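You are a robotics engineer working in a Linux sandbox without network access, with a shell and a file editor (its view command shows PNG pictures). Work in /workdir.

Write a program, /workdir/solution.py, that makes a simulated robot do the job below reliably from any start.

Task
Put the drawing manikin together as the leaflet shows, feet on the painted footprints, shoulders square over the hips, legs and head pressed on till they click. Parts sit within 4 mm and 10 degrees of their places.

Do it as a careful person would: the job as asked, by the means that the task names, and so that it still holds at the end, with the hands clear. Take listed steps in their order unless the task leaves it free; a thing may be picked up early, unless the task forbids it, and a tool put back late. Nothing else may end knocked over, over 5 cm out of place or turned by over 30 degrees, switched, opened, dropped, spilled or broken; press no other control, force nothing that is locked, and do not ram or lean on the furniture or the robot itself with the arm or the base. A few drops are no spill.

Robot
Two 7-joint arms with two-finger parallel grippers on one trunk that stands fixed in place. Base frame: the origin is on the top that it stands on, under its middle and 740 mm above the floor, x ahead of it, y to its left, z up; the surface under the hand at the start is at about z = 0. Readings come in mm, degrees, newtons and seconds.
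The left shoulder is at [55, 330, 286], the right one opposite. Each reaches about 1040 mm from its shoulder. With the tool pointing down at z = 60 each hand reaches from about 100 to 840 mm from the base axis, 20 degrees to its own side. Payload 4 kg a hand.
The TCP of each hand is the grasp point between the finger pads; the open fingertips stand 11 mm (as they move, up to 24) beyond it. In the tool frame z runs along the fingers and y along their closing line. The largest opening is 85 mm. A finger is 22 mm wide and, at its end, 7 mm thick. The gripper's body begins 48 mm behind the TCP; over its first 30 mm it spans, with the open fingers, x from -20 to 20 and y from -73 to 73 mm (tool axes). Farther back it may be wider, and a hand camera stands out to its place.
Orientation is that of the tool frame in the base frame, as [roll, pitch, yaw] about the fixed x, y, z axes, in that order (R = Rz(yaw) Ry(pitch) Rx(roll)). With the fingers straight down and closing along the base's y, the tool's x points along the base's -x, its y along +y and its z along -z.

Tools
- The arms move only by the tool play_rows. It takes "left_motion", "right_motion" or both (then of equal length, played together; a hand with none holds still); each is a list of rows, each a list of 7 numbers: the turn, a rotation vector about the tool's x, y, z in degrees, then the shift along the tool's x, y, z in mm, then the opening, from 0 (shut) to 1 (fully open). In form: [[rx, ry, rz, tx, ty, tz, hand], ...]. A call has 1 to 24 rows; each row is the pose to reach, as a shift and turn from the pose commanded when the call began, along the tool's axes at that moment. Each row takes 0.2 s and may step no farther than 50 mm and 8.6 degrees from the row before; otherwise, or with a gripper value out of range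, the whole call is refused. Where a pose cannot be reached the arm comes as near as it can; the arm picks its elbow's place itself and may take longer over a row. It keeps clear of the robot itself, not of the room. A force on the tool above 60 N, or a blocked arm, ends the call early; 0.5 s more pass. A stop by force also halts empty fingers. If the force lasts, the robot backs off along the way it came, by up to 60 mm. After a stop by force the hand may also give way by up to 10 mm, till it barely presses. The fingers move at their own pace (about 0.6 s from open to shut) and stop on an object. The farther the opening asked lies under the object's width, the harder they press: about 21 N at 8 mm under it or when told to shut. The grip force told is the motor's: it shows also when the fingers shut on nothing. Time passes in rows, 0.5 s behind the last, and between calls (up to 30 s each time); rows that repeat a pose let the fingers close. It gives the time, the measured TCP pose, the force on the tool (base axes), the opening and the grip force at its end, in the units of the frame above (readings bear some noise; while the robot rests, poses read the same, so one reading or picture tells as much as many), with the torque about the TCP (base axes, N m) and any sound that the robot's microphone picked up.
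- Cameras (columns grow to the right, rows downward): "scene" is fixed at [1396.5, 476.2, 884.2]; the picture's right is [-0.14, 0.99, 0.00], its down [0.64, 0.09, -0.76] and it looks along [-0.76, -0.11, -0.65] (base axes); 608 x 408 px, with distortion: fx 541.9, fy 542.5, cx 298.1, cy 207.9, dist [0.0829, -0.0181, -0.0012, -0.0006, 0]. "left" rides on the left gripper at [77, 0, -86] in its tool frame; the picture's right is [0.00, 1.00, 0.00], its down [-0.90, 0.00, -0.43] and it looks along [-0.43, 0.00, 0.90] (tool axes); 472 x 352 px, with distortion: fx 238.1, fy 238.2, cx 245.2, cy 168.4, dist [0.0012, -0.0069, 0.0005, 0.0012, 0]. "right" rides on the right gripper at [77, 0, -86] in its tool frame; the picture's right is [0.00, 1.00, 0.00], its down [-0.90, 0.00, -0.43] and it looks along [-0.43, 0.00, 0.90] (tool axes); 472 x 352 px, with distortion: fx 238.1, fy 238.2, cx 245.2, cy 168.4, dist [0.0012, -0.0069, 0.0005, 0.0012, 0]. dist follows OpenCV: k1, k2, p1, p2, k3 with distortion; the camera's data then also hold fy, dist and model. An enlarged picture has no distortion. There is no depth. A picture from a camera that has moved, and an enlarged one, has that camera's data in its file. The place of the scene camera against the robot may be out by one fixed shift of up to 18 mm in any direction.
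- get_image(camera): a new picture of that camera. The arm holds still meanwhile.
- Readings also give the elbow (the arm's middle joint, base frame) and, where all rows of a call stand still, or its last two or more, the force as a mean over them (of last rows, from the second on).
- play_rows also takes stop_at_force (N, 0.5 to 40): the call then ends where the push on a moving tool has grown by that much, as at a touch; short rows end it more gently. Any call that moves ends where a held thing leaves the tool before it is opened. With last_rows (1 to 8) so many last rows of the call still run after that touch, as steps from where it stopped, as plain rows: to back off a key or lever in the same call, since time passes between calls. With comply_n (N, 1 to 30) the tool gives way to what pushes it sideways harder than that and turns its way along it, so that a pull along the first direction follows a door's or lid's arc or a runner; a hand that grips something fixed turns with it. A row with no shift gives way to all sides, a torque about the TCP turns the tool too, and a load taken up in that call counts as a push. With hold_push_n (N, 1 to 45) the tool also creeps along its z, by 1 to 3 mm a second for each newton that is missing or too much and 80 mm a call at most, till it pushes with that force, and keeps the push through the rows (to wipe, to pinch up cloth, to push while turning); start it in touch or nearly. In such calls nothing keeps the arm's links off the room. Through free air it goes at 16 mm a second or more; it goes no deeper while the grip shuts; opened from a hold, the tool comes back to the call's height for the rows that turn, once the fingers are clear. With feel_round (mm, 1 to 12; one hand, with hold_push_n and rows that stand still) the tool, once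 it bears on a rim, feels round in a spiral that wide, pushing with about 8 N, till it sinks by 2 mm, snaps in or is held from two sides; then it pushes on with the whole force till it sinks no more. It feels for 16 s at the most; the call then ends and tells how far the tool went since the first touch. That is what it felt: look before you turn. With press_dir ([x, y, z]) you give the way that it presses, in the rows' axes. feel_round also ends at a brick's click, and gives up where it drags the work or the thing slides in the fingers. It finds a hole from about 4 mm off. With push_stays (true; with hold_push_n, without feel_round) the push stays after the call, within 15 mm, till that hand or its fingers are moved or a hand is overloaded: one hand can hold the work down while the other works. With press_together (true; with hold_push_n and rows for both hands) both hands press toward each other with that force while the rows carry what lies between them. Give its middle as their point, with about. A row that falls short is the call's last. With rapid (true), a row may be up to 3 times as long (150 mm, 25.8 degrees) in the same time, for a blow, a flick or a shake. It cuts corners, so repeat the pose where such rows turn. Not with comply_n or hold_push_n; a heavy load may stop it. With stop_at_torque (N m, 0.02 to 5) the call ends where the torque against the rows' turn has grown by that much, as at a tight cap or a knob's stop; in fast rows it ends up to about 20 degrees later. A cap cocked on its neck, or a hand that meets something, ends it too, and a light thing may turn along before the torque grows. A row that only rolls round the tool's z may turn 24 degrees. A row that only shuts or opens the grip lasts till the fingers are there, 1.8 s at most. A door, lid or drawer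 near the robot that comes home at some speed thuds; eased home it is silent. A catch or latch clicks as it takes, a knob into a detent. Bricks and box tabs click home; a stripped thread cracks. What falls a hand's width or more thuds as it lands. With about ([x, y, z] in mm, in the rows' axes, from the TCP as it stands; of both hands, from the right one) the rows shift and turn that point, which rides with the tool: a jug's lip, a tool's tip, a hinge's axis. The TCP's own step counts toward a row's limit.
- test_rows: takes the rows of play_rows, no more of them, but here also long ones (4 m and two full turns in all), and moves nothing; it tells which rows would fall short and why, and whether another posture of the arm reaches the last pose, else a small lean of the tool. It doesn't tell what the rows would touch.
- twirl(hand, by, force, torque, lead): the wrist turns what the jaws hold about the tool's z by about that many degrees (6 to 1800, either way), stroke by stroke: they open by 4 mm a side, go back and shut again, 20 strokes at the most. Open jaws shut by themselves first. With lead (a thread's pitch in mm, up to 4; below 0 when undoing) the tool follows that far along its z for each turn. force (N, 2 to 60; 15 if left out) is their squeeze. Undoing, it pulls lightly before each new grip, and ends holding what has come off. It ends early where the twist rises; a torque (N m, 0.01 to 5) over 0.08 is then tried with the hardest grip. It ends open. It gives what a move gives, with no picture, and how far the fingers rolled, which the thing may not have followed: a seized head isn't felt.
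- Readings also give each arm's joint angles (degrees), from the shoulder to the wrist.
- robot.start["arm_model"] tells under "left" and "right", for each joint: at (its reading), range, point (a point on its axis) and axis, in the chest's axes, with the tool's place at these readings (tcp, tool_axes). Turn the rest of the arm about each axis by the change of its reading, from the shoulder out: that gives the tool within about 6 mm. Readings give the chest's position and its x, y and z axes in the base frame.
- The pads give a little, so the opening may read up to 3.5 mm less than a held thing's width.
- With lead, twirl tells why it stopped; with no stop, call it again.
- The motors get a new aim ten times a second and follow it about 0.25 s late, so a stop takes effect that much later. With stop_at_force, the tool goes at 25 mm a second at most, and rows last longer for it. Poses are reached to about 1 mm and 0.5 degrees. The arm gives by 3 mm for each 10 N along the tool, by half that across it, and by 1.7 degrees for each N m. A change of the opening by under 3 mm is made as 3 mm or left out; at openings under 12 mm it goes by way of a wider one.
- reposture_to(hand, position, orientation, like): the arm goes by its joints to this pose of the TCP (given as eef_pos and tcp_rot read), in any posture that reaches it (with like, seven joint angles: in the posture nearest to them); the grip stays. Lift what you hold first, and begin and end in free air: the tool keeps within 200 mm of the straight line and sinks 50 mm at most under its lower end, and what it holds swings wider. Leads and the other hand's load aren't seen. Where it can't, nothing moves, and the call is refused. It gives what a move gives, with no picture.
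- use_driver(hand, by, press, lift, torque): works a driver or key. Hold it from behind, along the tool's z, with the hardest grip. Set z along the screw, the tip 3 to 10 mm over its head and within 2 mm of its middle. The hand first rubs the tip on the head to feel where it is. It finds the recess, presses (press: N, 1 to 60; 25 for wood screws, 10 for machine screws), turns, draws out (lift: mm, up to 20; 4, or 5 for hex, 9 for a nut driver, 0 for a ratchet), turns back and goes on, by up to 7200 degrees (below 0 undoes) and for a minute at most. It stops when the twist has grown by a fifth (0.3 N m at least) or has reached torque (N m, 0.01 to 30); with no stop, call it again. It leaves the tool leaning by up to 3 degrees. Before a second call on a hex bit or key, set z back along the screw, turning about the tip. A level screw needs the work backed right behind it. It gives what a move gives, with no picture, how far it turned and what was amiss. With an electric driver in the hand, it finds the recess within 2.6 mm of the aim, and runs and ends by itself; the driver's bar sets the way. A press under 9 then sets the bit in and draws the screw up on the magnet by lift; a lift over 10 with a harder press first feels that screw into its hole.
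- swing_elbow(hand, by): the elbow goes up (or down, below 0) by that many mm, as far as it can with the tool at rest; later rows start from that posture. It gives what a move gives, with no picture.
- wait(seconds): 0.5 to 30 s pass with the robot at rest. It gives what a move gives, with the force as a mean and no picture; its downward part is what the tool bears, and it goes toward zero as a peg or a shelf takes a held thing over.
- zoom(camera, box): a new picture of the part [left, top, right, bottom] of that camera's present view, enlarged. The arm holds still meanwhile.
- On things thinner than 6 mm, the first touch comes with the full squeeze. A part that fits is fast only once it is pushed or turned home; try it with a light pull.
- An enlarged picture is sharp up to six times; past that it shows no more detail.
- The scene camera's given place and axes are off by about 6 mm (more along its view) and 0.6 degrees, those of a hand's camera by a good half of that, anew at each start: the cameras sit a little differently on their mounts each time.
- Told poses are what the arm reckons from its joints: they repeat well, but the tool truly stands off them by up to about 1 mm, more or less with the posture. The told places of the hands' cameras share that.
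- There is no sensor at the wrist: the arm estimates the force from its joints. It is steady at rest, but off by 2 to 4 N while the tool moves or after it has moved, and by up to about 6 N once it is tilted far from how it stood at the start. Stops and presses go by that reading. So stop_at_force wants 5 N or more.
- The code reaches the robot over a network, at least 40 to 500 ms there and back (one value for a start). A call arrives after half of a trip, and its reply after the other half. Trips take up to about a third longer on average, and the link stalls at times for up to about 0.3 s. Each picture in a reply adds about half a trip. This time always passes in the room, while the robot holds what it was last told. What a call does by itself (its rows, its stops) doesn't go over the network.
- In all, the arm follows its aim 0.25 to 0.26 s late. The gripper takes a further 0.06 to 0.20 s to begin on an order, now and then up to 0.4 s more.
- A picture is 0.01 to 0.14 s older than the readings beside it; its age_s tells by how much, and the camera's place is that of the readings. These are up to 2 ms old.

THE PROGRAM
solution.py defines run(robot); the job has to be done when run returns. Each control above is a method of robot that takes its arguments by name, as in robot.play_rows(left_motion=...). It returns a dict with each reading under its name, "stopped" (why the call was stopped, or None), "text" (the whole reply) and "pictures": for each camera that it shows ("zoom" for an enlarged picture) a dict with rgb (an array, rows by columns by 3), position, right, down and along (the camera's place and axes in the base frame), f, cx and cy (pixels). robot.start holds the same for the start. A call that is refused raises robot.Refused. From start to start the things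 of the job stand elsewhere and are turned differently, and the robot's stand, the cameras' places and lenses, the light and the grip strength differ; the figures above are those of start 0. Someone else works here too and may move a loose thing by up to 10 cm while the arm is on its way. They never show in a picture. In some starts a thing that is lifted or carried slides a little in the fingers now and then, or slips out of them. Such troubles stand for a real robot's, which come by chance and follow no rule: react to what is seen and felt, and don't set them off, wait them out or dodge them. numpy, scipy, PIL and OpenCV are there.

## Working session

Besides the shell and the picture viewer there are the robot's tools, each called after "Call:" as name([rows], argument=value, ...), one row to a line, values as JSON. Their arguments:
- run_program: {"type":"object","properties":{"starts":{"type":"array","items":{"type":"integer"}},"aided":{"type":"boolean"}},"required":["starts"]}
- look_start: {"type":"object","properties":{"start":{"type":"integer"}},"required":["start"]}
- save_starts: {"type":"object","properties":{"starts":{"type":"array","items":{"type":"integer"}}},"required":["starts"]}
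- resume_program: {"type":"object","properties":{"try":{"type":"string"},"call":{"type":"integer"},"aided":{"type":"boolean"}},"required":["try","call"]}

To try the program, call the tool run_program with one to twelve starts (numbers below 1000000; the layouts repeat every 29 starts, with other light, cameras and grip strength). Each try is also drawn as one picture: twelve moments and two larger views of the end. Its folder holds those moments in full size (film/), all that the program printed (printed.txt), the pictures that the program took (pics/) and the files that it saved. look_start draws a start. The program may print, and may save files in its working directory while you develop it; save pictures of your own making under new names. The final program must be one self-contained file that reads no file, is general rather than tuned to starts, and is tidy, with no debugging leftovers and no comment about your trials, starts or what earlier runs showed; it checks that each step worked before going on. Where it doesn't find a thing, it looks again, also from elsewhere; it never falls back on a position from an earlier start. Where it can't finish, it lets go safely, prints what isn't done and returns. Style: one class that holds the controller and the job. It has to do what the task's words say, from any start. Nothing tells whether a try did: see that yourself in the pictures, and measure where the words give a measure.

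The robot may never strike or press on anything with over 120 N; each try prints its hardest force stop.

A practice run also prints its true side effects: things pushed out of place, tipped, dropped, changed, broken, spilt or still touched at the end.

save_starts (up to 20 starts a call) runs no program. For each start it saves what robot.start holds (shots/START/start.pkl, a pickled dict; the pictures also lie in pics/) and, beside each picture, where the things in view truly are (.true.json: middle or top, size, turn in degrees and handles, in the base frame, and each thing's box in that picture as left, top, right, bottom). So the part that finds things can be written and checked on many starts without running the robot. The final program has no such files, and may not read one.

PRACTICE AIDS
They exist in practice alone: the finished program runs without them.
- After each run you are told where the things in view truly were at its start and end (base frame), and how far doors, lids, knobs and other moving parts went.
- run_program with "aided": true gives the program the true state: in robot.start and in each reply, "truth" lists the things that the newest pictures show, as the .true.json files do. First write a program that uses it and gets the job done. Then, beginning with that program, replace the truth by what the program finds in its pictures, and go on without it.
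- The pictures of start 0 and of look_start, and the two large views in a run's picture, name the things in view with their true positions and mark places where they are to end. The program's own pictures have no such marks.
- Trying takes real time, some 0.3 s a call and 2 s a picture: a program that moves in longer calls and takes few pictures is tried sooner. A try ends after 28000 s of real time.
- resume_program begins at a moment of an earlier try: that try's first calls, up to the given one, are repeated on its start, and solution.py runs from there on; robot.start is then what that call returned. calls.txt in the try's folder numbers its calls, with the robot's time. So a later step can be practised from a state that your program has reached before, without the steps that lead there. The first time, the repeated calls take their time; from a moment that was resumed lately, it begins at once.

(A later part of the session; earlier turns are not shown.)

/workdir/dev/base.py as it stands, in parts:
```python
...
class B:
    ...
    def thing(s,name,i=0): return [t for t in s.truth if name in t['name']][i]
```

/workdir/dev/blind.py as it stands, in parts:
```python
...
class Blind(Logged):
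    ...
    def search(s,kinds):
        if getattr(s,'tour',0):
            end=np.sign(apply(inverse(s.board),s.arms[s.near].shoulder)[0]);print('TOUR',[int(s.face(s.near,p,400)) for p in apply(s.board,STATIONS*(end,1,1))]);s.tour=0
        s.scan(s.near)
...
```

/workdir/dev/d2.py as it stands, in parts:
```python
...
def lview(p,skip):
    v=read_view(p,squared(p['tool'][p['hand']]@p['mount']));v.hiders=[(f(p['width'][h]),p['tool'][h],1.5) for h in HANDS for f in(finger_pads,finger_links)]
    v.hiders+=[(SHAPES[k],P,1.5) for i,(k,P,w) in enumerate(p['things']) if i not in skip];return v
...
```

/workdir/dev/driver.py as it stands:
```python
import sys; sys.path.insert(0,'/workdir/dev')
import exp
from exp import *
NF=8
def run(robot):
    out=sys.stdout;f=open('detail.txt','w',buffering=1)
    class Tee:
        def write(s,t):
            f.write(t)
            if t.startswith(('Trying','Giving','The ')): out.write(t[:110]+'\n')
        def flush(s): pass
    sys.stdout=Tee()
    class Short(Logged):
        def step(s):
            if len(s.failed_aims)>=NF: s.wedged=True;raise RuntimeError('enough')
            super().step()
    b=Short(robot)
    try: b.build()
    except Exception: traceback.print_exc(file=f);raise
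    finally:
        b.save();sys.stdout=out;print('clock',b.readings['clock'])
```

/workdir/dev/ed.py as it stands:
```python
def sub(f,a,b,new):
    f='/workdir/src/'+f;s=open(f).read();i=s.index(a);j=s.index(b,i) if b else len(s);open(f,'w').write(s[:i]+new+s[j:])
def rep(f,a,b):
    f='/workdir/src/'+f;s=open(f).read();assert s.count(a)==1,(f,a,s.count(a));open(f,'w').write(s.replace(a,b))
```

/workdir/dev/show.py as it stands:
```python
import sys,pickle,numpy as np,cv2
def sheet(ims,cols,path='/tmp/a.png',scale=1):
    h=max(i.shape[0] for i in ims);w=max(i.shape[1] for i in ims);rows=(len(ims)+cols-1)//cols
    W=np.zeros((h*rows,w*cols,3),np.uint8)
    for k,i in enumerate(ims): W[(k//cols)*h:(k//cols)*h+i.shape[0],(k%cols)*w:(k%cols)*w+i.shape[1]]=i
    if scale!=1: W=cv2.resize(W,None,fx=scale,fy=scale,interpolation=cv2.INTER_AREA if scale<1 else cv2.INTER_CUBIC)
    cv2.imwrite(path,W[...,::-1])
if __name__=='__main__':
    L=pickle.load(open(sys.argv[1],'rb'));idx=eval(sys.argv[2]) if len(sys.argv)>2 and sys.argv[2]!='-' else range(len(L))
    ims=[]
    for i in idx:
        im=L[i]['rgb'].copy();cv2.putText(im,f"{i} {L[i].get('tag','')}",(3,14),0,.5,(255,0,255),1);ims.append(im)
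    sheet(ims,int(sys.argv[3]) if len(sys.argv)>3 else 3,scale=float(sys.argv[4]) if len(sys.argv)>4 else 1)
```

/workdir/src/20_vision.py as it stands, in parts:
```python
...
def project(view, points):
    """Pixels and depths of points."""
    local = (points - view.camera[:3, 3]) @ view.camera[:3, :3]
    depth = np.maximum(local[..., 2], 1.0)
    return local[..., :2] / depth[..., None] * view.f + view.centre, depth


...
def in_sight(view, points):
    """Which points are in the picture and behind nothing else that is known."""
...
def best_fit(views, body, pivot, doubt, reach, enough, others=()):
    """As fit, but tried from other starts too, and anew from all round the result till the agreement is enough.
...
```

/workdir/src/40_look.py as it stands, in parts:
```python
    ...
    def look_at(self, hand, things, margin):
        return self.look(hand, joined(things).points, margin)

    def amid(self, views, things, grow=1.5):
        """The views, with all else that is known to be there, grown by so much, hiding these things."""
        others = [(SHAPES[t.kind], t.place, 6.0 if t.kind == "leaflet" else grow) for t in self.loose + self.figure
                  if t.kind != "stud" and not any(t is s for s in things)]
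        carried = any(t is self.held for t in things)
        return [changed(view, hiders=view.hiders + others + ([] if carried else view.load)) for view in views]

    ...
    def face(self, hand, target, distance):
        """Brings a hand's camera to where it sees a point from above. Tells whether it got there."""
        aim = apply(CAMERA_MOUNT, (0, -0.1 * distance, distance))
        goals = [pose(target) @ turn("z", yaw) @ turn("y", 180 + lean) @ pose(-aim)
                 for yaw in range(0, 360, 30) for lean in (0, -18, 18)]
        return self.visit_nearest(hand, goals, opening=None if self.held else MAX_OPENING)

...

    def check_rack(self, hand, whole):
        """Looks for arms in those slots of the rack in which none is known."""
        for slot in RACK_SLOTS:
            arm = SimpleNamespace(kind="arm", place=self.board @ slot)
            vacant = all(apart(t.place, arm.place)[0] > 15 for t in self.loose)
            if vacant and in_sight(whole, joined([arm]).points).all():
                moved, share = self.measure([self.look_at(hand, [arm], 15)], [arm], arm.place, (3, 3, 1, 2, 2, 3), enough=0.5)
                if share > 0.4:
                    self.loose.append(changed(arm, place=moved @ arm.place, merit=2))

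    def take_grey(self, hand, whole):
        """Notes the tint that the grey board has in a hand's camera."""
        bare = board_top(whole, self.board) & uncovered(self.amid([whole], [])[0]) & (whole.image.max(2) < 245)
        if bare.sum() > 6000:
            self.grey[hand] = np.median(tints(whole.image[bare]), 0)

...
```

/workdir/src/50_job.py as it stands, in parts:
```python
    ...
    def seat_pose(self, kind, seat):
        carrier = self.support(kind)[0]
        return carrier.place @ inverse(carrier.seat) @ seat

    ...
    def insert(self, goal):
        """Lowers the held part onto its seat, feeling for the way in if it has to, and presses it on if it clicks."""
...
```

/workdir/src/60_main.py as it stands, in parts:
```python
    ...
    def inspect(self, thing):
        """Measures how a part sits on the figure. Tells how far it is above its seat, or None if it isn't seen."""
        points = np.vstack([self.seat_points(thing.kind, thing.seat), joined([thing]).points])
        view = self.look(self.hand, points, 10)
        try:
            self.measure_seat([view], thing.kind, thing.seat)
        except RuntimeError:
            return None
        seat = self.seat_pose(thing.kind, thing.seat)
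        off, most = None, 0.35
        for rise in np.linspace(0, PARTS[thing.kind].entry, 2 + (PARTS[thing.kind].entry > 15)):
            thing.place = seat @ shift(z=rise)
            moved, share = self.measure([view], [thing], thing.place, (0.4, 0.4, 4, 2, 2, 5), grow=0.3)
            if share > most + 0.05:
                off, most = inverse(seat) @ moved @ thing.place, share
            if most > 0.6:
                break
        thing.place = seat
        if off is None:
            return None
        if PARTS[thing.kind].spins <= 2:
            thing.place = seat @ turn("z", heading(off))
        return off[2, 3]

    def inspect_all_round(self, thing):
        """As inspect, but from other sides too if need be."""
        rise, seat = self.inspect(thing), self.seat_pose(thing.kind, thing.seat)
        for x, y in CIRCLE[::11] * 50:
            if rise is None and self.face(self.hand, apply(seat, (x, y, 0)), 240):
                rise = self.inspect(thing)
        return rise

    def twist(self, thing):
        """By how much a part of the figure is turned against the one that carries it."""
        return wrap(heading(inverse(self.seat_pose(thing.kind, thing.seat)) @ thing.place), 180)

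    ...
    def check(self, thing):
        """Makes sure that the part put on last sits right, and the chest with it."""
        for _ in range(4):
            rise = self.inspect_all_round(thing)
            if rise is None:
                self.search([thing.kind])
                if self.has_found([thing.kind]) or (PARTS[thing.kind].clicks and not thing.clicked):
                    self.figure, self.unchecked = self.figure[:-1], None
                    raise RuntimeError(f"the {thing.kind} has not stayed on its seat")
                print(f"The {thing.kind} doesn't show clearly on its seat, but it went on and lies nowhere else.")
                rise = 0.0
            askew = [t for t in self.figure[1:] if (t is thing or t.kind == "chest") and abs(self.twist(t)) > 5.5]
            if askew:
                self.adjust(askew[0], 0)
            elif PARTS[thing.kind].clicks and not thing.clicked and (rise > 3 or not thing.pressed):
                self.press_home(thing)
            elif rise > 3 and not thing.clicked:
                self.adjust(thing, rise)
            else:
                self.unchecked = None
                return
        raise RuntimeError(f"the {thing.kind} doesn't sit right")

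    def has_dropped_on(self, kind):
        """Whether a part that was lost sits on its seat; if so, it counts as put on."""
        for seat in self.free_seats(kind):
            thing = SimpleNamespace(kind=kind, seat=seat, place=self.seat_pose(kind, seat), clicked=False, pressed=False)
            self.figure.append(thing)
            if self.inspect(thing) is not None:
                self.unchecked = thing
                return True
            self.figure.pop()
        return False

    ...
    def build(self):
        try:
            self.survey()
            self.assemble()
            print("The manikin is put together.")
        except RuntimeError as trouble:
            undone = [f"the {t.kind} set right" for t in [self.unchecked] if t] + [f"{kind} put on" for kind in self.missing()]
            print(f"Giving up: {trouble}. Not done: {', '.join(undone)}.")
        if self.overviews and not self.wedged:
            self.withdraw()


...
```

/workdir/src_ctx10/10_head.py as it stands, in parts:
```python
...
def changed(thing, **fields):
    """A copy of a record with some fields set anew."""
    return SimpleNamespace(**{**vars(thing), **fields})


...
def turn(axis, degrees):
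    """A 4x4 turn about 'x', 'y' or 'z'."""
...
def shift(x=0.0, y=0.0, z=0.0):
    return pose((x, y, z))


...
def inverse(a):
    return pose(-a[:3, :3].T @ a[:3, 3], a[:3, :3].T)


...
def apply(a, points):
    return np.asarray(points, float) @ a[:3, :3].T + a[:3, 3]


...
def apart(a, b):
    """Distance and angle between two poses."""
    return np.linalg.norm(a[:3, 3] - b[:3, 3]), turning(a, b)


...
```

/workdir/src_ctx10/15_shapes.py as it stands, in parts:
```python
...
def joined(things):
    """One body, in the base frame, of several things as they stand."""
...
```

View /tmp/a.png

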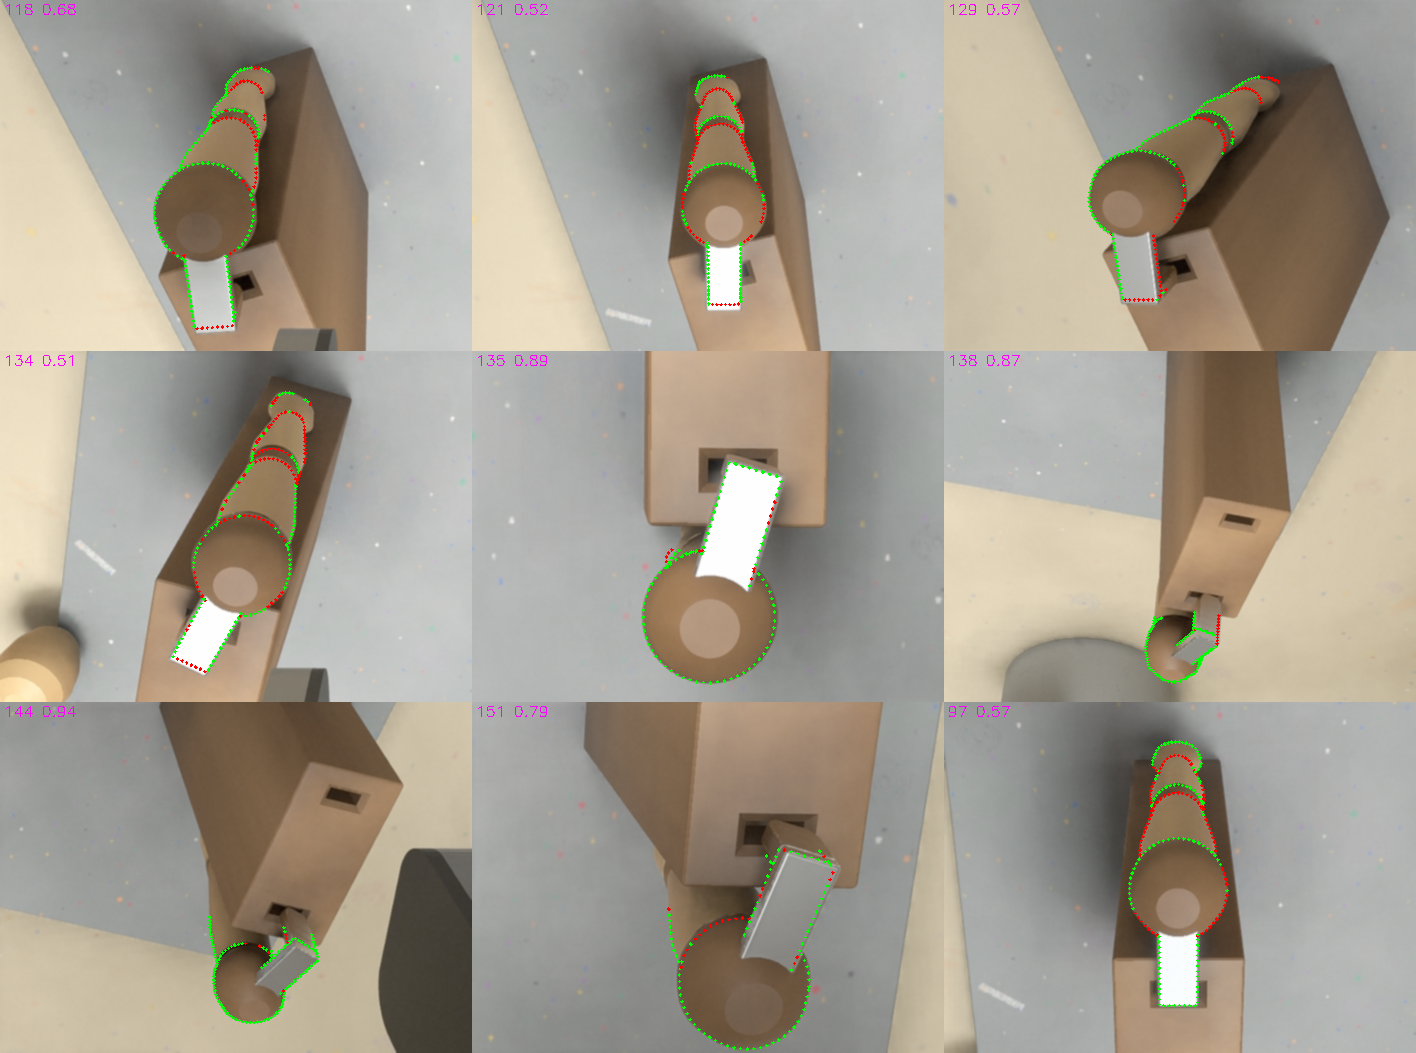

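```bash
cd /workdir/dev; export OMP_NUM_THREADS=1; cat > /tmp/t3.py <<'E'
import sys,re;sys.path.insert(0,'/workdir/dev')
from d2 import *
for r in sorted(glob.glob('/workdir/runs/03*/log.pkl')):
  I=[(int(m[1]),m[2]) for l in open(r[:-7]+'detail.txt') for m in[re.match(r'\s+fit check_rack (\d+).* ([0-9.]+)$',l)] if m]
  if not I: continue
  L=pickle.load(open(r,'rb'));out=[]
  for i,old in I:
    p=L[i];v=lview(p,[]);P=min((p['board']@s for s in RACK_SLOTS),key=lambda P:np.linalg.norm(project(v,apply(P,SHAPES['arm'].points))[0].mean(0)-v.size/2))
    body=joined([SimpleNamespace(kind='arm',place=P)])
    m,s=best_fit([v],body,P,(3,3,3,5,5,10),4,.6,[P@shift(z=z)@turn('z',a)@inverse(P) for z in(8,) for a in(-18,0,18)]);D=inverse(P)@m@P
    out.append((i,float(old),round(s,2),round(np.linalg.norm(D[:2,3]))))
  print(r[14:26],out)
E
python3 /tmp/t3.py
```

```text
035_start5/l [(102, 0.54, np.float64(0.84), 1), (121, 0.36, np.float64(0.39), 5), (122, 0.07, np.float64(0.11), 3), (129, 0.51, np.float64(0.59), 6), (130, 0.17, np.float64(0.2), 1), (138, 0.37, np.float64(0.85), 6), (139, 0.28, np.float64(0.22), 3), (144, 0.49, np.float64(0.67), 4), (145, 0.14, np.float64(0.13), 3), (154, 0.44, np.float64(0.79), 4), (155, 0.17, np.float64(0.14), 1), (164, 0.27, np.float64(0.42), 5), (165, 0.04, np.float64(0.09), 6), (172, 0.51, np.float64(0.57), 5), (173, 0.4, np.float64(0.41), 5)]
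```

```bash
cd /workdir/dev; python3 - <<'E'
from ed import *
sub('40_look.py','    def check_rack(','    def take_grey','''    def check_rack(self, hand, whole):
        """Looks for arms at those slots of the rack in which none is known; a hook may have lodged askew there."""
        for slot in self.board @ RACK_SLOTS:
            arm = SimpleNamespace(kind="arm", place=slot)
            if all(apart(t.place, slot)[0] > 25 for t in self.loose) and in_sight(whole, joined([arm]).points).all():
                views = self.amid([self.look_at(hand, [arm], 15)], [arm])
                askew = [slot @ shift(z=8) @ turn("z", angle) @ inverse(slot) for angle in (-18, 0, 18)]
                moved, share = best_fit(views, joined([arm]), slot, (3, 3, 3, 5, 5, 10), 4, 0.7, askew)
                if share > 0.45:
                    self.loose.append(changed(arm, place=moved @ slot, merit=2))

''')
rep('60_main.py','off, most = None, 0.35','off, most = None, 0.45')
sub('60_main.py','    def inspect_all_round','    def twist','''    def inspect_anew(self, thing):
        """As inspect, but from one other side after another till the part is seen."""
        for x, y in CIRCLE[::11] * 50:
            if self.face(self.hand, apply(self.seat_pose(thing.kind, thing.seat), (x, y, 0)), 240):
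                rise = self.inspect(thing)
                if rise is not None:
                    return rise
        return None

''')
rep('60_main.py','''            rise = self.inspect_all_round(thing)
            if rise is None:
''','''            rise = self.inspect(thing)
            if rise is None:
                rise = self.inspect_anew(thing)
            if rise is None:
''')
rep('60_main.py','''            askew = [t for t in self.figure[1:] if (t is thing or t.kind == "chest") and abs(self.twist(t)) > 5.5]
''','''            askew = [t for t in self.figure[1:]
                     if (t is thing or t.kind == "chest") and not t.clicked and abs(self.twist(t)) > 5.5]
''')
rep('60_main.py','''"""Whether a part that was lost sits on its seat; if so, it counts as put on."""''','''"""Whether two views show a part that was lost on its seat; if so, it counts as put on."""''')
rep('60_main.py','if self.inspect(thing) is not None:\n                self.unchecked','if self.inspect(thing) is not None and self.inspect_anew(thing) is not None:\n                self.unchecked')
rep('60_main.py','''            print("The manikin is put together.")
''','''            askew = [thing.kind for thing in self.figure[1:] if abs(self.twist(thing)) > 10]
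            print(f"Not done: the {askew[0]} has locked askew." if askew else "The manikin is put together.")
''')
E
cd ..; cp dev/driver.py solution.py; sed -i 's/^NF=8/NF=15/' solution.py dev/driver.py; sed -i "s/('Trying','Giving','The ')/('Trying','Giving','The ','Not ')/" solution.py dev/driver.py; cp -r src src_ctx12a
```

```text
(no output)
```

Call:
run_program(starts=[224,231,227,203,206,210,216,221])

```text
start 224: the program ran to its end; ended at 620 s after 259 calls; force stops 0; side effects: none; picture: runs/037_start224/film.png
truly, at the start (base frame, mm): manikin hips middle [231.0, 146.0, 41.0], turned 23.0 degrees; waist ball middle [316.0, 284.0, 20.0], turned 165.0 degrees; manikin chest middle [563.0, 283.0, 47.0], turned -18.0 degrees; manikin arm middle [549.0, 539.0, 81.0], turned -135.0 degrees; manikin arm middle [592.0, 582.0, 81.0], turned 45.0 degrees; manikin neck middle [651.0, 299.0, 6.0], turned 79.0 degrees; manikin leg middle [366.0, 14.0, 70.0], turned -32.0 degrees; manikin leg middle [381.0, 231.0, 80.0], turned 141.0 degrees; manikin head middle [674.0, 572.0, 28.0], turned 115.0 degrees; leaflet middle [233.0, 562.0, 133.0], turned 40.0 degrees; weighted plinth middle [429.0, 349.0, 26.0], turned 45.0 degrees; manikin work board middle [450.0, 327.0, 68.0], turned 45.0 degrees
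truly, at the end (base frame, mm): manikin hips middle [429.0, 349.0, 189.0], turned 45.0 degrees; waist ball middle [430.0, 349.0, 198.0], turned 120.0 degrees; manikin chest middle [430.0, 349.0, 244.0], turned 44.0 degrees; manikin arm middle [408.0, 328.0, 204.0], turned -136.0 degrees; manikin arm middle [452.0, 370.0, 204.0], turned 44.0 degrees; manikin neck middle [430.0, 349.0, 264.0], turned 7.0 degrees; manikin leg middle [446.0, 352.0, 100.0], turned 45.0 degrees; manikin leg middle [426.0, 332.0, 100.0], turned 46.0 degrees; manikin head middle [430.0, 349.0, 288.0], turned -47.0 degrees; leaflet middle [233.0, 562.0, 133.0], turned 40.0 degrees; weighted plinth middle [429.0, 349.0, 26.0], turned 45.0 degrees; manikin work board middle [450.0, 327.0, 68.0], turned 45.0 degrees
The manikin is put together.
clock 620.2

start 231: the program ran to its end; ended at 665 s after 282 calls; force stops 0; side effects: none; picture: runs/037_start231/film.png
truly, at the start (base frame, mm): manikin hips middle [274.0, 228.0, 41.0], turned -32.0 degrees; waist ball middle [313.0, 165.0, 20.0], turned 30.0 degrees; manikin chest middle [569.0, 253.0, 47.0], turned 156.0 degrees; manikin arm middle [549.0, 539.0, 81.0], turned -135.0 degrees; manikin arm middle [592.0, 582.0, 81.0], turned 45.0 degrees; manikin neck middle [473.0, 547.0, 16.0], turned -23.0 degrees; manikin leg middle [157.0, 245.0, 80.0], turned -53.0 degrees; manikin leg middle [397.0, 191.0, 80.0], turned 67.0 degrees; manikin head middle [710.0, 448.0, 28.0], turned -44.0 degrees; weighted plinth middle [429.0, 349.0, 26.0], turned 45.0 degrees; manikin work board middle [450.0, 327.0, 68.0], turned 45.0 degrees; leaflet middle [278.0, 536.0, 133.0], turned 45.0 degrees
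truly, at the end (base frame, mm): manikin hips middle [429.0, 348.0, 189.0], turned 45.0 degrees; waist ball middle [429.0, 348.0, 198.0], turned 84.0 degrees; manikin chest middle [429.0, 348.0, 244.0], turned 45.0 degrees; manikin arm middle [408.0, 326.0, 204.0], turned -135.0 degrees; manikin arm middle [451.0, 370.0, 204.0], turned 45.0 degrees; manikin neck middle [429.0, 348.0, 264.0], turned 31.0 degrees; manikin leg middle [446.0, 352.0, 100.0], turned 45.0 degrees; manikin leg middle [426.0, 332.0, 100.0], turned 45.0 degrees; manikin head middle [429.0, 348.0, 288.0], turned 162.0 degrees; weighted plinth middle [429.0, 349.0, 26.0], turned 45.0 degrees; manikin work board middle [450.0, 327.0, 68.0], turned 45.0 degrees; leaflet middle [278.0, 536.0, 133.0], turned 45.0 degrees
Trying again: the fingers missed the head.
Trying again: the head is not where it was.
The manikin is put together.
clock 664.9

start 227: the program ran to its end; ended at 812 s after 338 calls; force stops 0; side effects: none; picture: runs/037_start227/film.png
truly, at the start (base frame, mm): manikin hips middle [788.0, -454.0, 41.0], turned -76.0 degrees; waist ball middle [492.0, -161.0, 20.0], turned -45.0 degrees; manikin chest middle [339.0, -292.0, 47.0], turned 79.0 degrees; manikin arm middle [239.0, -229.0, 81.0], turned -45.0 degrees; manikin arm middle [195.0, -185.0, 81.0], turned 135.0 degrees; manikin neck middle [145.0, -183.0, 16.0], turned 56.0 degrees; manikin leg middle [817.0, -342.0, 9.0], turned 46.0 degrees; manikin leg middle [632.0, -682.0, 80.0], turned 47.0 degrees; manikin head middle [212.0, -48.0, 28.0], turned -45.0 degrees; leaflet middle [256.0, -522.0, 133.0], turned 135.0 degrees; weighted plinth middle [429.0, -348.0, 26.0], turned 135.0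 degrees; manikin work board middle [451.0, -327.0, 68.0], turned 135.0 degrees
truly, at the end (base frame, mm): manikin hips middle [429.0, -348.0, 189.0], turned -45.0 degrees; waist ball middle [429.0, -348.0, 198.0], turned -8.0 degrees; manikin chest middle [429.0, -348.0, 244.0], turned 135.0 degrees; manikin arm middle [451.0, -370.0, 204.0], turned -45.0 degrees; manikin arm middle [408.0, -326.0, 204.0], turned 135.0 degrees; manikin neck middle [429.0, -348.0, 264.0], turned 157.0 degrees; manikin leg middle [446.0, -351.0, 100.0], turned 136.0 degrees; manikin leg middle [426.0, -332.0, 100.0], turned 134.0 degrees; manikin head middle [430.0, -348.0, 288.0], turned 171.0 degrees; weighted plinth middle [429.0, -348.0, 26.0], turned 135.0 degrees; manikin work board middle [451.0, -327.0, 68.0], turned 135.0 degrees; leaflet middle [256.0, -522.0, 133.0], turned 135.0 degrees
Trying again: the arm finds no way there.
The manikin is put together.
clock 811.7

start 203: the program ran to its end; ended at 560 s after 263 calls; force stops 0; side effects: none; picture: runs/037_start203/film.png
truly, at the start (base frame, mm): manikin hips middle [221.0, 255.0, 41.0], turned -79.0 degrees; waist ball middle [529.0, 277.0, 20.0], turned -59.0 degrees; manikin chest middle [315.0, 286.0, 47.0], turned 38.0 degrees; manikin arm middle [549.0, 539.0, 81.0], turned -135.0 degrees; manikin arm middle [592.0, 583.0, 81.0], turned 45.0 degrees; manikin neck middle [485.0, 489.0, 16.0], turned 166.0 degrees; manikin leg middle [278.0, 351.0, 80.0], turned -88.0 degrees; manikin leg middle [274.0, 184.0, 80.0], turned 55.0 degrees; manikin head middle [774.0, 497.0, 28.0], turned 158.0 degrees; weighted plinth middle [429.0, 349.0, 26.0], turned 45.0 degrees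; manikin work board middle [450.0, 327.0, 68.0], turned 45.0 degrees; leaflet middle [272.0, 595.0, 133.0], turned 41.0 degrees
truly, at the end (base frame, mm): manikin hips middle [428.0, 350.0, 189.0], turned -135.0 degrees; waist ball middle [428.0, 350.0, 198.0], turned -16.0 degrees; manikin chest middle [428.0, 350.0, 244.0], turned 47.0 degrees; manikin arm middle [407.0, 328.0, 204.0], turned -133.0 degrees; manikin arm middle [450.0, 372.0, 204.0], turned 47.0 degrees; manikin neck middle [428.0, 350.0, 264.0], turned 175.0 degrees; manikin leg middle [445.0, 354.0, 100.0], turned 45.0 degrees; manikin leg middle [425.0, 334.0, 100.0], turned 45.0 degrees; manikin head middle [429.0, 350.0, 288.0], turned -154.0 degrees; weighted plinth middle [429.0, 350.0, 26.0], turned 45.0 degrees; manikin work board middle [450.0, 329.0, 68.0], turned 45.0 degrees
The manikin is put together.
clock 560.1

start 206: the program ran to its end; ended at 636 s after 288 calls; force stops 0; side effects: none; picture: runs/037_start206/film.png
truly, at the start (base frame, mm): manikin hips middle [300.0, 103.0, 41.0], turned 89.0 degrees; waist ball middle [150.0, 25.0, 10.0], turned 99.0 degrees; manikin chest middle [442.0, 499.0, 47.0], turned 5.0 degrees; manikin arm middle [549.0, 539.0, 81.0], turned -135.0 degrees; manikin arm middle [592.0, 583.0, 81.0], turned 45.0 degrees; manikin neck middle [632.0, 644.0, 16.0], turned -125.0 degrees; manikin leg middle [437.0, 108.0, 80.0], turned -9.0 degrees; manikin leg middle [222.0, 292.0, 80.0], turned -67.0 degrees; manikin head middle [795.0, 502.0, 28.0], turned 128.0 degrees; weighted plinth middle [429.0, 349.0, 26.0], turned 45.0 degrees; manikin work board middle [450.0, 327.0, 68.0], turned 45.0 degrees;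 leaflet middle [264.0, 591.0, 133.0], turned 54.0 degrees
truly, at the end (base frame, mm): manikin hips middle [430.0, 349.0, 189.0], turned -135.0 degrees; waist ball middle [430.0, 349.0, 198.0], turned 21.0 degrees; manikin chest middle [430.0, 349.0, 244.0], turned 46.0 degrees; manikin arm middle [408.0, 327.0, 204.0], turned -134.0 degrees; manikin arm middle [451.0, 371.0, 204.0], turned 46.0 degrees; manikin neck middle [430.0, 349.0, 264.0], turned -170.0 degrees; manikin leg middle [446.0, 352.0, 100.0], turned 46.0 degrees; manikin leg middle [426.0, 332.0, 100.0], turned 46.0 degrees; manikin head middle [430.0, 349.0, 288.0], turned 179.0 degrees; weighted plinth middle [429.0, 349.0, 26.0], turned 45.0 degrees; manikin work board middle [450.0, 327.0, 68.0], turned 45.0 degrees
The manikin is put together.
clock 636.3

start 210: the program ran to its end; ended at 615 s after 284 calls; force stops 0; side effects: none; picture: runs/037_start210/film.png
truly, at the start (base frame, mm): manikin hips middle [264.0, -5.0, 41.0], turned 126.0 degrees; waist ball middle [585.0, 373.0, 20.0], turned 86.0 degrees; manikin chest middle [334.0, 267.0, 47.0], turned 158.0 degrees; manikin arm middle [549.0, 539.0, 81.0], turned -135.0 degrees; manikin arm middle [592.0, 582.0, 81.0], turned 45.0 degrees; manikin neck middle [515.0, 236.0, 16.0], turned -165.0 degrees; manikin leg middle [183.0, 116.0, 80.0], turned -130.0 degrees; manikin leg middle [441.0, 137.0, 80.0], turned -71.0 degrees; manikin head middle [474.0, 533.0, 28.0], turned 179.0 degrees; weighted plinth middle [429.0, 349.0, 26.0], turned 45.0 degrees; leaflet middle [333.0, 609.0, 133.0], turned 47.0 degrees; manikin work board middle [450.0, 327.0, 68.0], turned 45.0 degrees
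truly, at the end (base frame, mm): manikin hips middle [430.0, 349.0, 189.0], turned -135.0 degrees; waist ball middle [430.0, 349.0, 198.0], turned 83.0 degrees; manikin chest middle [430.0, 349.0, 244.0], turned -137.0 degrees; manikin arm middle [408.0, 327.0, 204.0], turned -137.0 degrees; manikin arm middle [452.0, 370.0, 204.0], turned 43.0 degrees; manikin neck middle [430.0, 349.0, 264.0], turned -151.0 degrees; manikin leg middle [426.0, 332.0, 100.0], turned 45.0 degrees; manikin leg middle [446.0, 351.0, 100.0], turned 44.0 degrees; manikin head middle [430.0, 349.0, 288.0], turned -177.0 degrees; leaflet middle [333.0, 609.0, 133.0], turned 47.0 degrees; weighted plinth middle [429.0, 349.0, 26.0], turned 45.0 degrees; manikin work board middle [450.0, 327.0, 68.0], turned 45.0 degrees
Trying again: the ball has left the fingers.
The manikin is put together.
clock 615.4

start 216: the program ran to its end; ended at 1137 s after 510 calls; force stops 0; side effects: none; picture: runs/037_start216/film.png
truly, at the start (base frame, mm): manikin hips middle [733.0, -610.0, 35.0], turned -147.0 degrees; waist ball middle [478.0, -522.0, 20.0], turned 140.0 degrees; manikin chest middle [515.0, -440.0, 47.0], turned 42.0 degrees; manikin arm middle [239.0, -229.0, 81.0], turned -45.0 degrees; manikin arm middle [195.0, -185.0, 81.0], turned 135.0 degrees; manikin neck middle [593.0, -314.0, 16.0], turned -170.0 degrees; manikin leg middle [552.0, -508.0, 80.0], turned -95.0 degrees; manikin leg middle [828.0, -596.0, 10.0], turned -44.0 degrees; manikin head middle [532.0, -247.0, 28.0], turned 88.0 degrees; weighted plinth middle [429.0, -349.0, 26.0], turned 135.0 degrees; manikin work board middle [450.0, -327.0, 68.0], turned 135.0 degrees; leaflet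 middle [336.0, -592.0, 133.0], turned 134.0 degrees
truly, at the end (base frame, mm): manikin hips middle [430.0, -349.0, 189.0], turned 135.0 degrees; waist ball middle [430.0, -348.0, 198.0], turned -175.0 degrees; manikin chest middle [430.0, -349.0, 244.0], turned -45.0 degrees; manikin arm middle [451.0, -371.0, 204.0], turned -45.0 degrees; manikin arm middle [408.0, -327.0, 204.0], turned 135.0 degrees; manikin neck middle [430.0, -349.0, 264.0], turned -126.0 degrees; manikin leg middle [446.0, -352.0, 100.0], turned 135.0 degrees; manikin leg middle [426.0, -332.0, 100.0], turned 136.0 degrees; manikin head middle [430.0, -349.0, 288.0], turned 78.0 degrees; manikin work board middle [450.0, -327.0, 68.0], turned 135.0 degrees; weighted plinth middle [429.0, -349.0, 26.0], turned 135.0 degrees
Trying again: the hips has left the fingers.
Trying again: the hips has left the fingers.
Trying again: no hips is to be found.
The manikin is put together.
clock 1136.5

start 221: the program ran to its end; ended at 626 s after 270 calls; force stops 0; side effects: none; picture: runs/037_start221/film.png
truly, at the start (base frame, mm): manikin hips middle [567.0, -652.0, 41.0], turned -128.0 degrees; waist ball middle [543.0, -520.0, 20.0], turned -177.0 degrees; manikin chest middle [553.0, -252.0, 47.0], turned -32.0 degrees; manikin arm middle [239.0, -229.0, 81.0], turned -45.0 degrees; manikin arm middle [195.0, -185.0, 81.0], turned 135.0 degrees; manikin neck middle [321.0, -208.0, 16.0], turned -146.0 degrees; manikin leg middle [725.0, -446.0, 80.0], turned -69.0 degrees; manikin leg middle [484.0, -463.0, 80.0], turned 111.0 degrees; manikin head middle [192.0, -83.0, 28.0], turned 135.0 degrees; leaflet middle [258.0, -573.0, 133.0], turned 132.0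 degrees; weighted plinth middle [429.0, -348.0, 26.0], turned 135.0 degrees; manikin work board middle [451.0, -327.0, 68.0], turned 135.0 degrees
truly, at the end (base frame, mm): manikin hips middle [430.0, -349.0, 189.0], turned -45.0 degrees; waist ball middle [430.0, -349.0, 198.0], turned 142.0 degrees; manikin chest middle [430.0, -349.0, 244.0], turned -42.0 degrees; manikin arm middle [453.0, -369.0, 204.0], turned -43.0 degrees; manikin arm middle [407.0, -328.0, 204.0], turned 138.0 degrees; manikin neck middle [430.0, -349.0, 264.0], turned 168.0 degrees; manikin leg middle [427.0, -332.0, 100.0], turned 136.0 degrees; manikin leg middle [446.0, -352.0, 100.0], turned 135.0 degrees; manikin head middle [430.0, -349.0, 288.0], turned 125.0 degrees; leaflet middle [258.0, -573.0, 133.0], turned 132.0 degrees; weighted plinth middle [430.0, -348.0, 26.0], turned 135.0 degrees; manikin work board middle [451.0, -327.0, 68.0], turned 135.0 degrees
The manikin is put together.
clock 625.8
```

```bash
cd /workdir/runs; echo 231; grep -B12 -A22 "fingers missed" 037_start231/detail.txt | grep -v " repo " | cut -c1-175; echo 216;  grep -B9 -A1 "left the fingers" 037_start216/detail.txt | cut -c1-200; echo 210;  grep -B8 -A1 "left the fingers" 037_start210/detail.txt | cut -c1-200; echo 203; grep -E "measure_seat" 037_start203/detail.txt | cut -c1-100 | head -12; grep -E "F \[" 037_start203/detail.txt | python3 -c "
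import sys,re
for l in sys.stdin:
    f=[float(x) for x in re.search(r'F \[([^\]]*)\]',l)[1].split()]
    if max(map(abs,f))>6: print(l[:170].rstrip())"
```

```text
231
 572.3 play l 2  [665.4 464.  122.1] q [151 -55 146  61  29  72 108] F [-1.1  0.   1.2] w 40.8 0.1 
       identify 101 [269. -99.  30.] ['head'] -> ('head', array([ 269.8, -101.1,   30.5]), [-0.0, -0.0, 1.0], 1.8) 0.1
       fit confirm 102 ['head'] [-0.4 -0.3  0.8] [-0.   0.  -1.1] 0.85
===== grip head 12 ('cost', 50, 'width', 27, 'at', array([ 0. , -0. , 27.9]), 'z', array([-0.,  0., -1.]), 'y', array([-1. ,  0.3,  0. ]), 'tilt', 0) 2.9
 577.6 play l 3  [665.4 463.8 190.5] q [151 -52 144  55  28  81 110] F [-0.4 -0.3  1.8] w 40.8 0.2 
 581.5 play l 7  [711.  447.3 108.5] q [155 -62 143  49  33  77 109] F [0.7 0.6 0.9] w 40.8 0.0 
       fit confirm 103 ['head'] [-0.2 -0.5 -0. ] [ 0.  -0.  -1.1] 0.76
 586.5 play l 15 {'stop_at_force': 9} [709.9 448.   40.2] q [154 -67 143  53  36  70 107] F [ 0.  -0.1  0.9] w 40.8 0.1 
 587.8 play l 1  [709.6 448.   40.8] q [154 -67 143  53  36  70 107] F [ 0.4 -0.2  0.6] w 0.0 26.7 
 589.2 play l 1  [709.6 448.   40.7] q [154 -67 143  53  36  70 107] F [0.4 0.  0.8] w 41.5 0.1 
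 590.7 play l 4  [710.  446.7 108.9] q [155 -62 142  48  34  78 109] F [0.3 0.2 1.7] w 41.5 0.0 
Trying again: the fingers missed the head.
===== grip head 12 ('cost', 33, 'width', 27, 'at', array([ 0. , -0. , 27.9]), 'z', array([-0.,  0., -1.]), 'y', array([-0.7,  0.7,  0. ]), 'tilt', 0) 1.2
 593.7 play l 5  [683.6 483.3 124.3] q [148 -60 136  55  38  77 139] F [ 1.8 -0.6  1.5] w 41.5 0.0 
       identify 105 [ 269. -101.   31.] ['head'] -> None 0.6
       identify 106 [200. -72.  20.] [] -> None 0.2
Trying again: the head is not where it was.
 599.6 play l 10  [449.1 382.4 407.6] q [129 -26 126  68   5 105 119] F [0.1 0.2 0.7] w 41.5 0.0 
 601.1 play l 2  [449.3 382.4 407.4] q [129 -26 126  68   5 105 119] F [0.3 0.  0.6] w 85.2 0.1 
       fit measure_seat 107 ['chest', 'neck'] [ 0.1 -0.4  0.4] [-0.  -0.  -0.2] 0.94
       fit inspect 107 ['head'] [ 0.2 -0.1  5.2] [1.2 1.8 0.1] 0.15
       fit inspect 107 ['head'] [0.1 0.  3.7] [0.1 1.6 0.1] 0.26
 604.9 play l 7  [680.3 396.3 291.9] q [160 -51 138  37  32  99 115] F [-0.6 -0.7  0.3] w 85.2 0.1 
       identify 109 [ 339. -126.   20.] [] -> ('head', array([ 333.2, -123.9,   26.7]), [0.45, -0.08, -0.89], 1.79) 2.1
===== grip head 12 None 0.2
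===== grip head 96 ('cost', 209, 'width', 27, 'at', array([ 4.4, -0.8, 11.3]), 'z', array([-0.5,  0.1,  0.9]), 'y', array([-0.2, -1. , -0. ]), 'tilt', 3) 2.9
 613.1 play l 16  [754.1 430.2 121.3] q [160 -66 143  36  34  81   0] F [-0.6 -0.6  1. ] w 40.5 0.2 
       identify 111 [ 333. -124.   27.] ['head'] -> ('head', array([ 335.9, -122.7,   24.1]), [0.9, -0.41, 0.17], 1.9) 1.9
       fit confirm 112 ['head'] [ 0.4 -0.5  1.4] [ 0.7 -1.1  0.1] 1.0
===== grip head 12 ('cost', 145, 'width', 27, 'at', array([10.1, -4.6, 25.4]), 'z', array([-0.8,  0.4, -0.5]), 'y', array([-0.4, -0.9,  0. ]), 'tilt', 22) 2.1
 620.3 play l 6  [746.1 465.9 103. ] q [154 -54 149  73  46  45 -46] F [0.8 0.8 0.5] w 40.5 0.1 
       fit confirm 113 ['head'] [-0.3  0.  -0.3] [ 0.3 -0.3 -0.3] 0.9
 624.9 play l 16 {'stop_at_force': 9} [769.3 476.8  36.8] q [153 -63 146  68  56  43 -50] F [ 0.2 -1.   0.7] w 40.8 0.0 
 626.2 play l 1  [769.2 476.6  36.4] q [153 -63 146  69  56  43 -50] F [ 0.4 -0.7  0.6] w 26.8 43.3 
216
       fit confirm 65 ['hips'] [-0. -0. -0.] [-0.  0. -0.] 0.85
===== grip hips 2 ('cost', 114, 'width', 53.6, 'at', array([ 0. ,  7.2, 22.4]), 'z', array([-0. , -0.5, -0.9]), 'y', array([-1.,  0.,  0.]), 'tilt', 8) 0.3
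 342.8 play r 3  [ 728.1 -593.2   99.7] q [154 -71 148  27  39  85 -44] F [ 2.  -1.  -0.1] w 67.6 0.2 
       fit confirm 66 ['hips'] [ 0.   0.1 -0.4] [0.  0.1 0. ] 0.85
 347.3 play r 16 {'stop_at_force': 9} [ 727.4 -603.6   29.7] q [152 -75 147  31  41  78 -46] F [ 1.  -0.3 -0.7] w 67.6 0.1 
 349.1 play r 1  [ 727.4 -603.6   30.6] q [152 -75 147  31  41  78 -46] F [ 0.4  0.5 -0.5] w 53.2 43.3 
 353.7 play r 20 {'stop_at_force': 7} [ 727.2 -603.9   66.1] q [152 -73 146  29  41  82 -44] F [ 1.  -0.4 -1.8] w 53.2 43.6 
 359.9 play r 3  [ 705.  -595.9  122.1] q [150 -66 144  37  40  83 -47] F [ 1.5 -0.8 -1.2] w 26.8 2.3 ['stopped in row 3 (right hand): the held thing left the tool; the commanded pose is now the measu
 361.9 play r 7  [ 727.4 -603.4   65.9] q [152 -74 144  29  42  82 -45] F [-0.6  0.2  1.6] w 0.0 35.1 
Trying again: the hips has left the fingers.
 368.8 repo r 0  [ 611.9 -419.8  184.5] q [137 -62 107  63  45  91 -78] F [1.7 0.5 1.4] w 0.0 35.6 
--
       fit confirm 79 ['hips'] [ 0.5 -0.7 -0.5] [-0.5  0.1 -0.2] 0.9
 506.9 play r 14 {'stop_at_force': 9} [ 436.  -172.4   32.7] q [-156  -53  145  131   99   68    6] F [-1.2  0.1  1.5] w 67.2 0.1 
 508.7 play r 1  [ 436.5 -172.8   33.2] q [-157  -53  145  131  100   67    6] F [ 0.9 -0.1  0.8] w 53.6 43.6 
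 513.3 play r 20 {'stop_at_force': 7} [ 435.7 -172.1   69.2] q [-158  -47  143  131   94   66   12] F [ 1.8 -1.3  0.7] w 53.6 43.0 
 521.8 play r 3  [ 436.5 -171.7  120.1] q [-161  -38  139  130   86   65   22] F [-1.  -0.6 -0.2] w 53.6 43.8 
 524.2 repo r 0  [263.9 -83.2 135.9] q [-162  -39  105  131   65   70   42] F [ 1.9  0.7 -1.7] w 53.6 43.9 
 526.6 repo r 0  [102.7 -97.2 194. ] q [-162  -41   71  132   45   77   59] F [ 0.9 -0.4 -0.6] w 53.6 43.2 
 528.9 repo r 0  [  13.1 -196.4  251.1] q [-160  -43   38  134   25   83   76] F [ 1.7 -1.4 -2.4] w 53.6 42.9 
 530.7 repo r 0  [  14.6 -191.5  269.6] q [-160  -44   37  131   25   87   62] F [2.2 1.9 0.2] w 0.0 34.5 ['heard: thud', 'stopped (right hand): the held thing left the tool; the commanded pose is now
Trying again: the hips has left the fingers.
 538.4 play r 4  [  14.1 -191.4  369.4] q [-157  -42   30  113   20  104   61] F [ 1.8 -1.1 -2.6] w 0.0 35.1 
210
       fit confirm 56 ['ball'] [-0.1  0.   0.1] [ 0.  -0.  -0.8] 0.89
===== grip ball 48 ('cost', 30, 'width', 27.5, 'at', array([ 0. , -0. , 25.8]), 'z', array([-0.,  0., -1.]), 'y', array([-0.7,  0.7,  0. ]), 'tilt', 0) 2.4
 277.2 play l 3  [585.  372.8 105.2] q [-168  -45 -147   85  -27   58  160] F [-1.5  0.5  1.3] w 41.1 0.0 
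       fit confirm 57 ['ball'] [-0.4 -0.1  0.8] [-0.   0.  -0.2] 0.87
 281.2 play l 15 {'stop_at_force': 9} [585.7 372.6  37.7] q [-170  -50 -150   88  -30   50  162] F [-0.2  0.8  1.3] w 41.1 0.0 
 282.4 play l 1  [585.6 372.6  37.5] q [-170  -50 -150   88  -30   50  162] F [-0.1  0.7  1.3] w 27.2 25.8 
 287.0 play l 20 {'stop_at_force': 7} [585.  373.1  73.6] q [-169  -47 -148   87  -29   54  161] F [-0.4  1.2 -0.8] w 27.2 25.7 
 290.1 play l 9  [487.2 349.8 266.3] q [-152  -24 -131   91  -19   73  120] F [0.7 0.1 0.1] w 0.0 14.3 ['heard: thud', 'stopped in row 8 (left hand): the held thing left the tool; the commanded pose i
Trying again: the ball has left the fingers.
 291.3 play l 3  [428.4 343.6 330. ] q [-141  -14 -124   92  -11   80  108] F [-0.6  0.6  0.2] w 0.0 15.0 
203
       fit measure_seat 32 ['plinth'] [ 0.3 -0.1 -0.3] [-0.  -0.  -0.3] 0.96
       fit measure_seat 34 ['plinth'] [-0.8  0.1 -0.1] [-0.  -0.1  0.1] 0.47
       fit measure_seat 34 ['plinth'] [-0.1  0.1  0. ] [-0.  -0.   0.1] 0.96
       fit measure_seat 35 ['plinth'] [ 0.1  0.1 -0. ] [-0. -0.  0.] 0.96
       fit measure_seat 43 ['plinth'] [-1.7  1.4 -0. ] [0.1 0.2 0.3] 0.9
       fit measure_seat 45 ['plinth'] [0.2 0.  0.2] [ 0.1  0.2 -0.4] 0.95
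       fit measure_seat 45 ['plinth'] [0. 0. 0.] [ 0.  0. -0.] 0.99
       fit measure_seat 46 ['plinth'] [ 0.4  0.5 -0.2] [-0.   0.1  0.2] 1.0
       fit measure_seat 54 ['leg', 'leg'] [1.5 0.8 1.3] [-0.1 -0.2 -0.2] 0.79
       fit measure_seat 56 ['leg', 'leg'] [-0.2 -0.5  0.4] [ 0.2 -0.1  0.3] 0.78
       fit measure_seat 56 ['leg', 'leg'] [-0.1  0.1 -0.1] [ 0.  -0.  -0.1] 0.82
       fit measure_seat 57 ['leg', 'leg'] [ 0.1  0.2 -0.3] [ 0.1 -0.1  0.2] 0.86
 134.5 play l 5 {'hold_push_n': 22} [420.4 338.5 143.3] q [126 -60  86 118  61  80 130] F [-2.1  1.9 20.7] w 22.0 35.5 ['heard: snap']
 195.1 play l 5 {'hold_push_n': 22} [440.1 358.9 146.6] q [124 -51  96 114  55  70 -63] F [-3.1  1.2 20.2] w 22.0 35.5 ['heard: snap']
 244.5 play l 1  [230.  252.3  35. ] q [-125  -50 -112  141  -60   56   51] F [  3.6 -10.3   4. ] w 52.4 35.8
 553.4 play l 5 {'hold_push_n': 22} [430.6 346.7 297.8] q [ 134  -32   98   97   41   92 -149] F [-0.4 -0.3 20.7] w 26.4 36.1 ['heard: snap']
```

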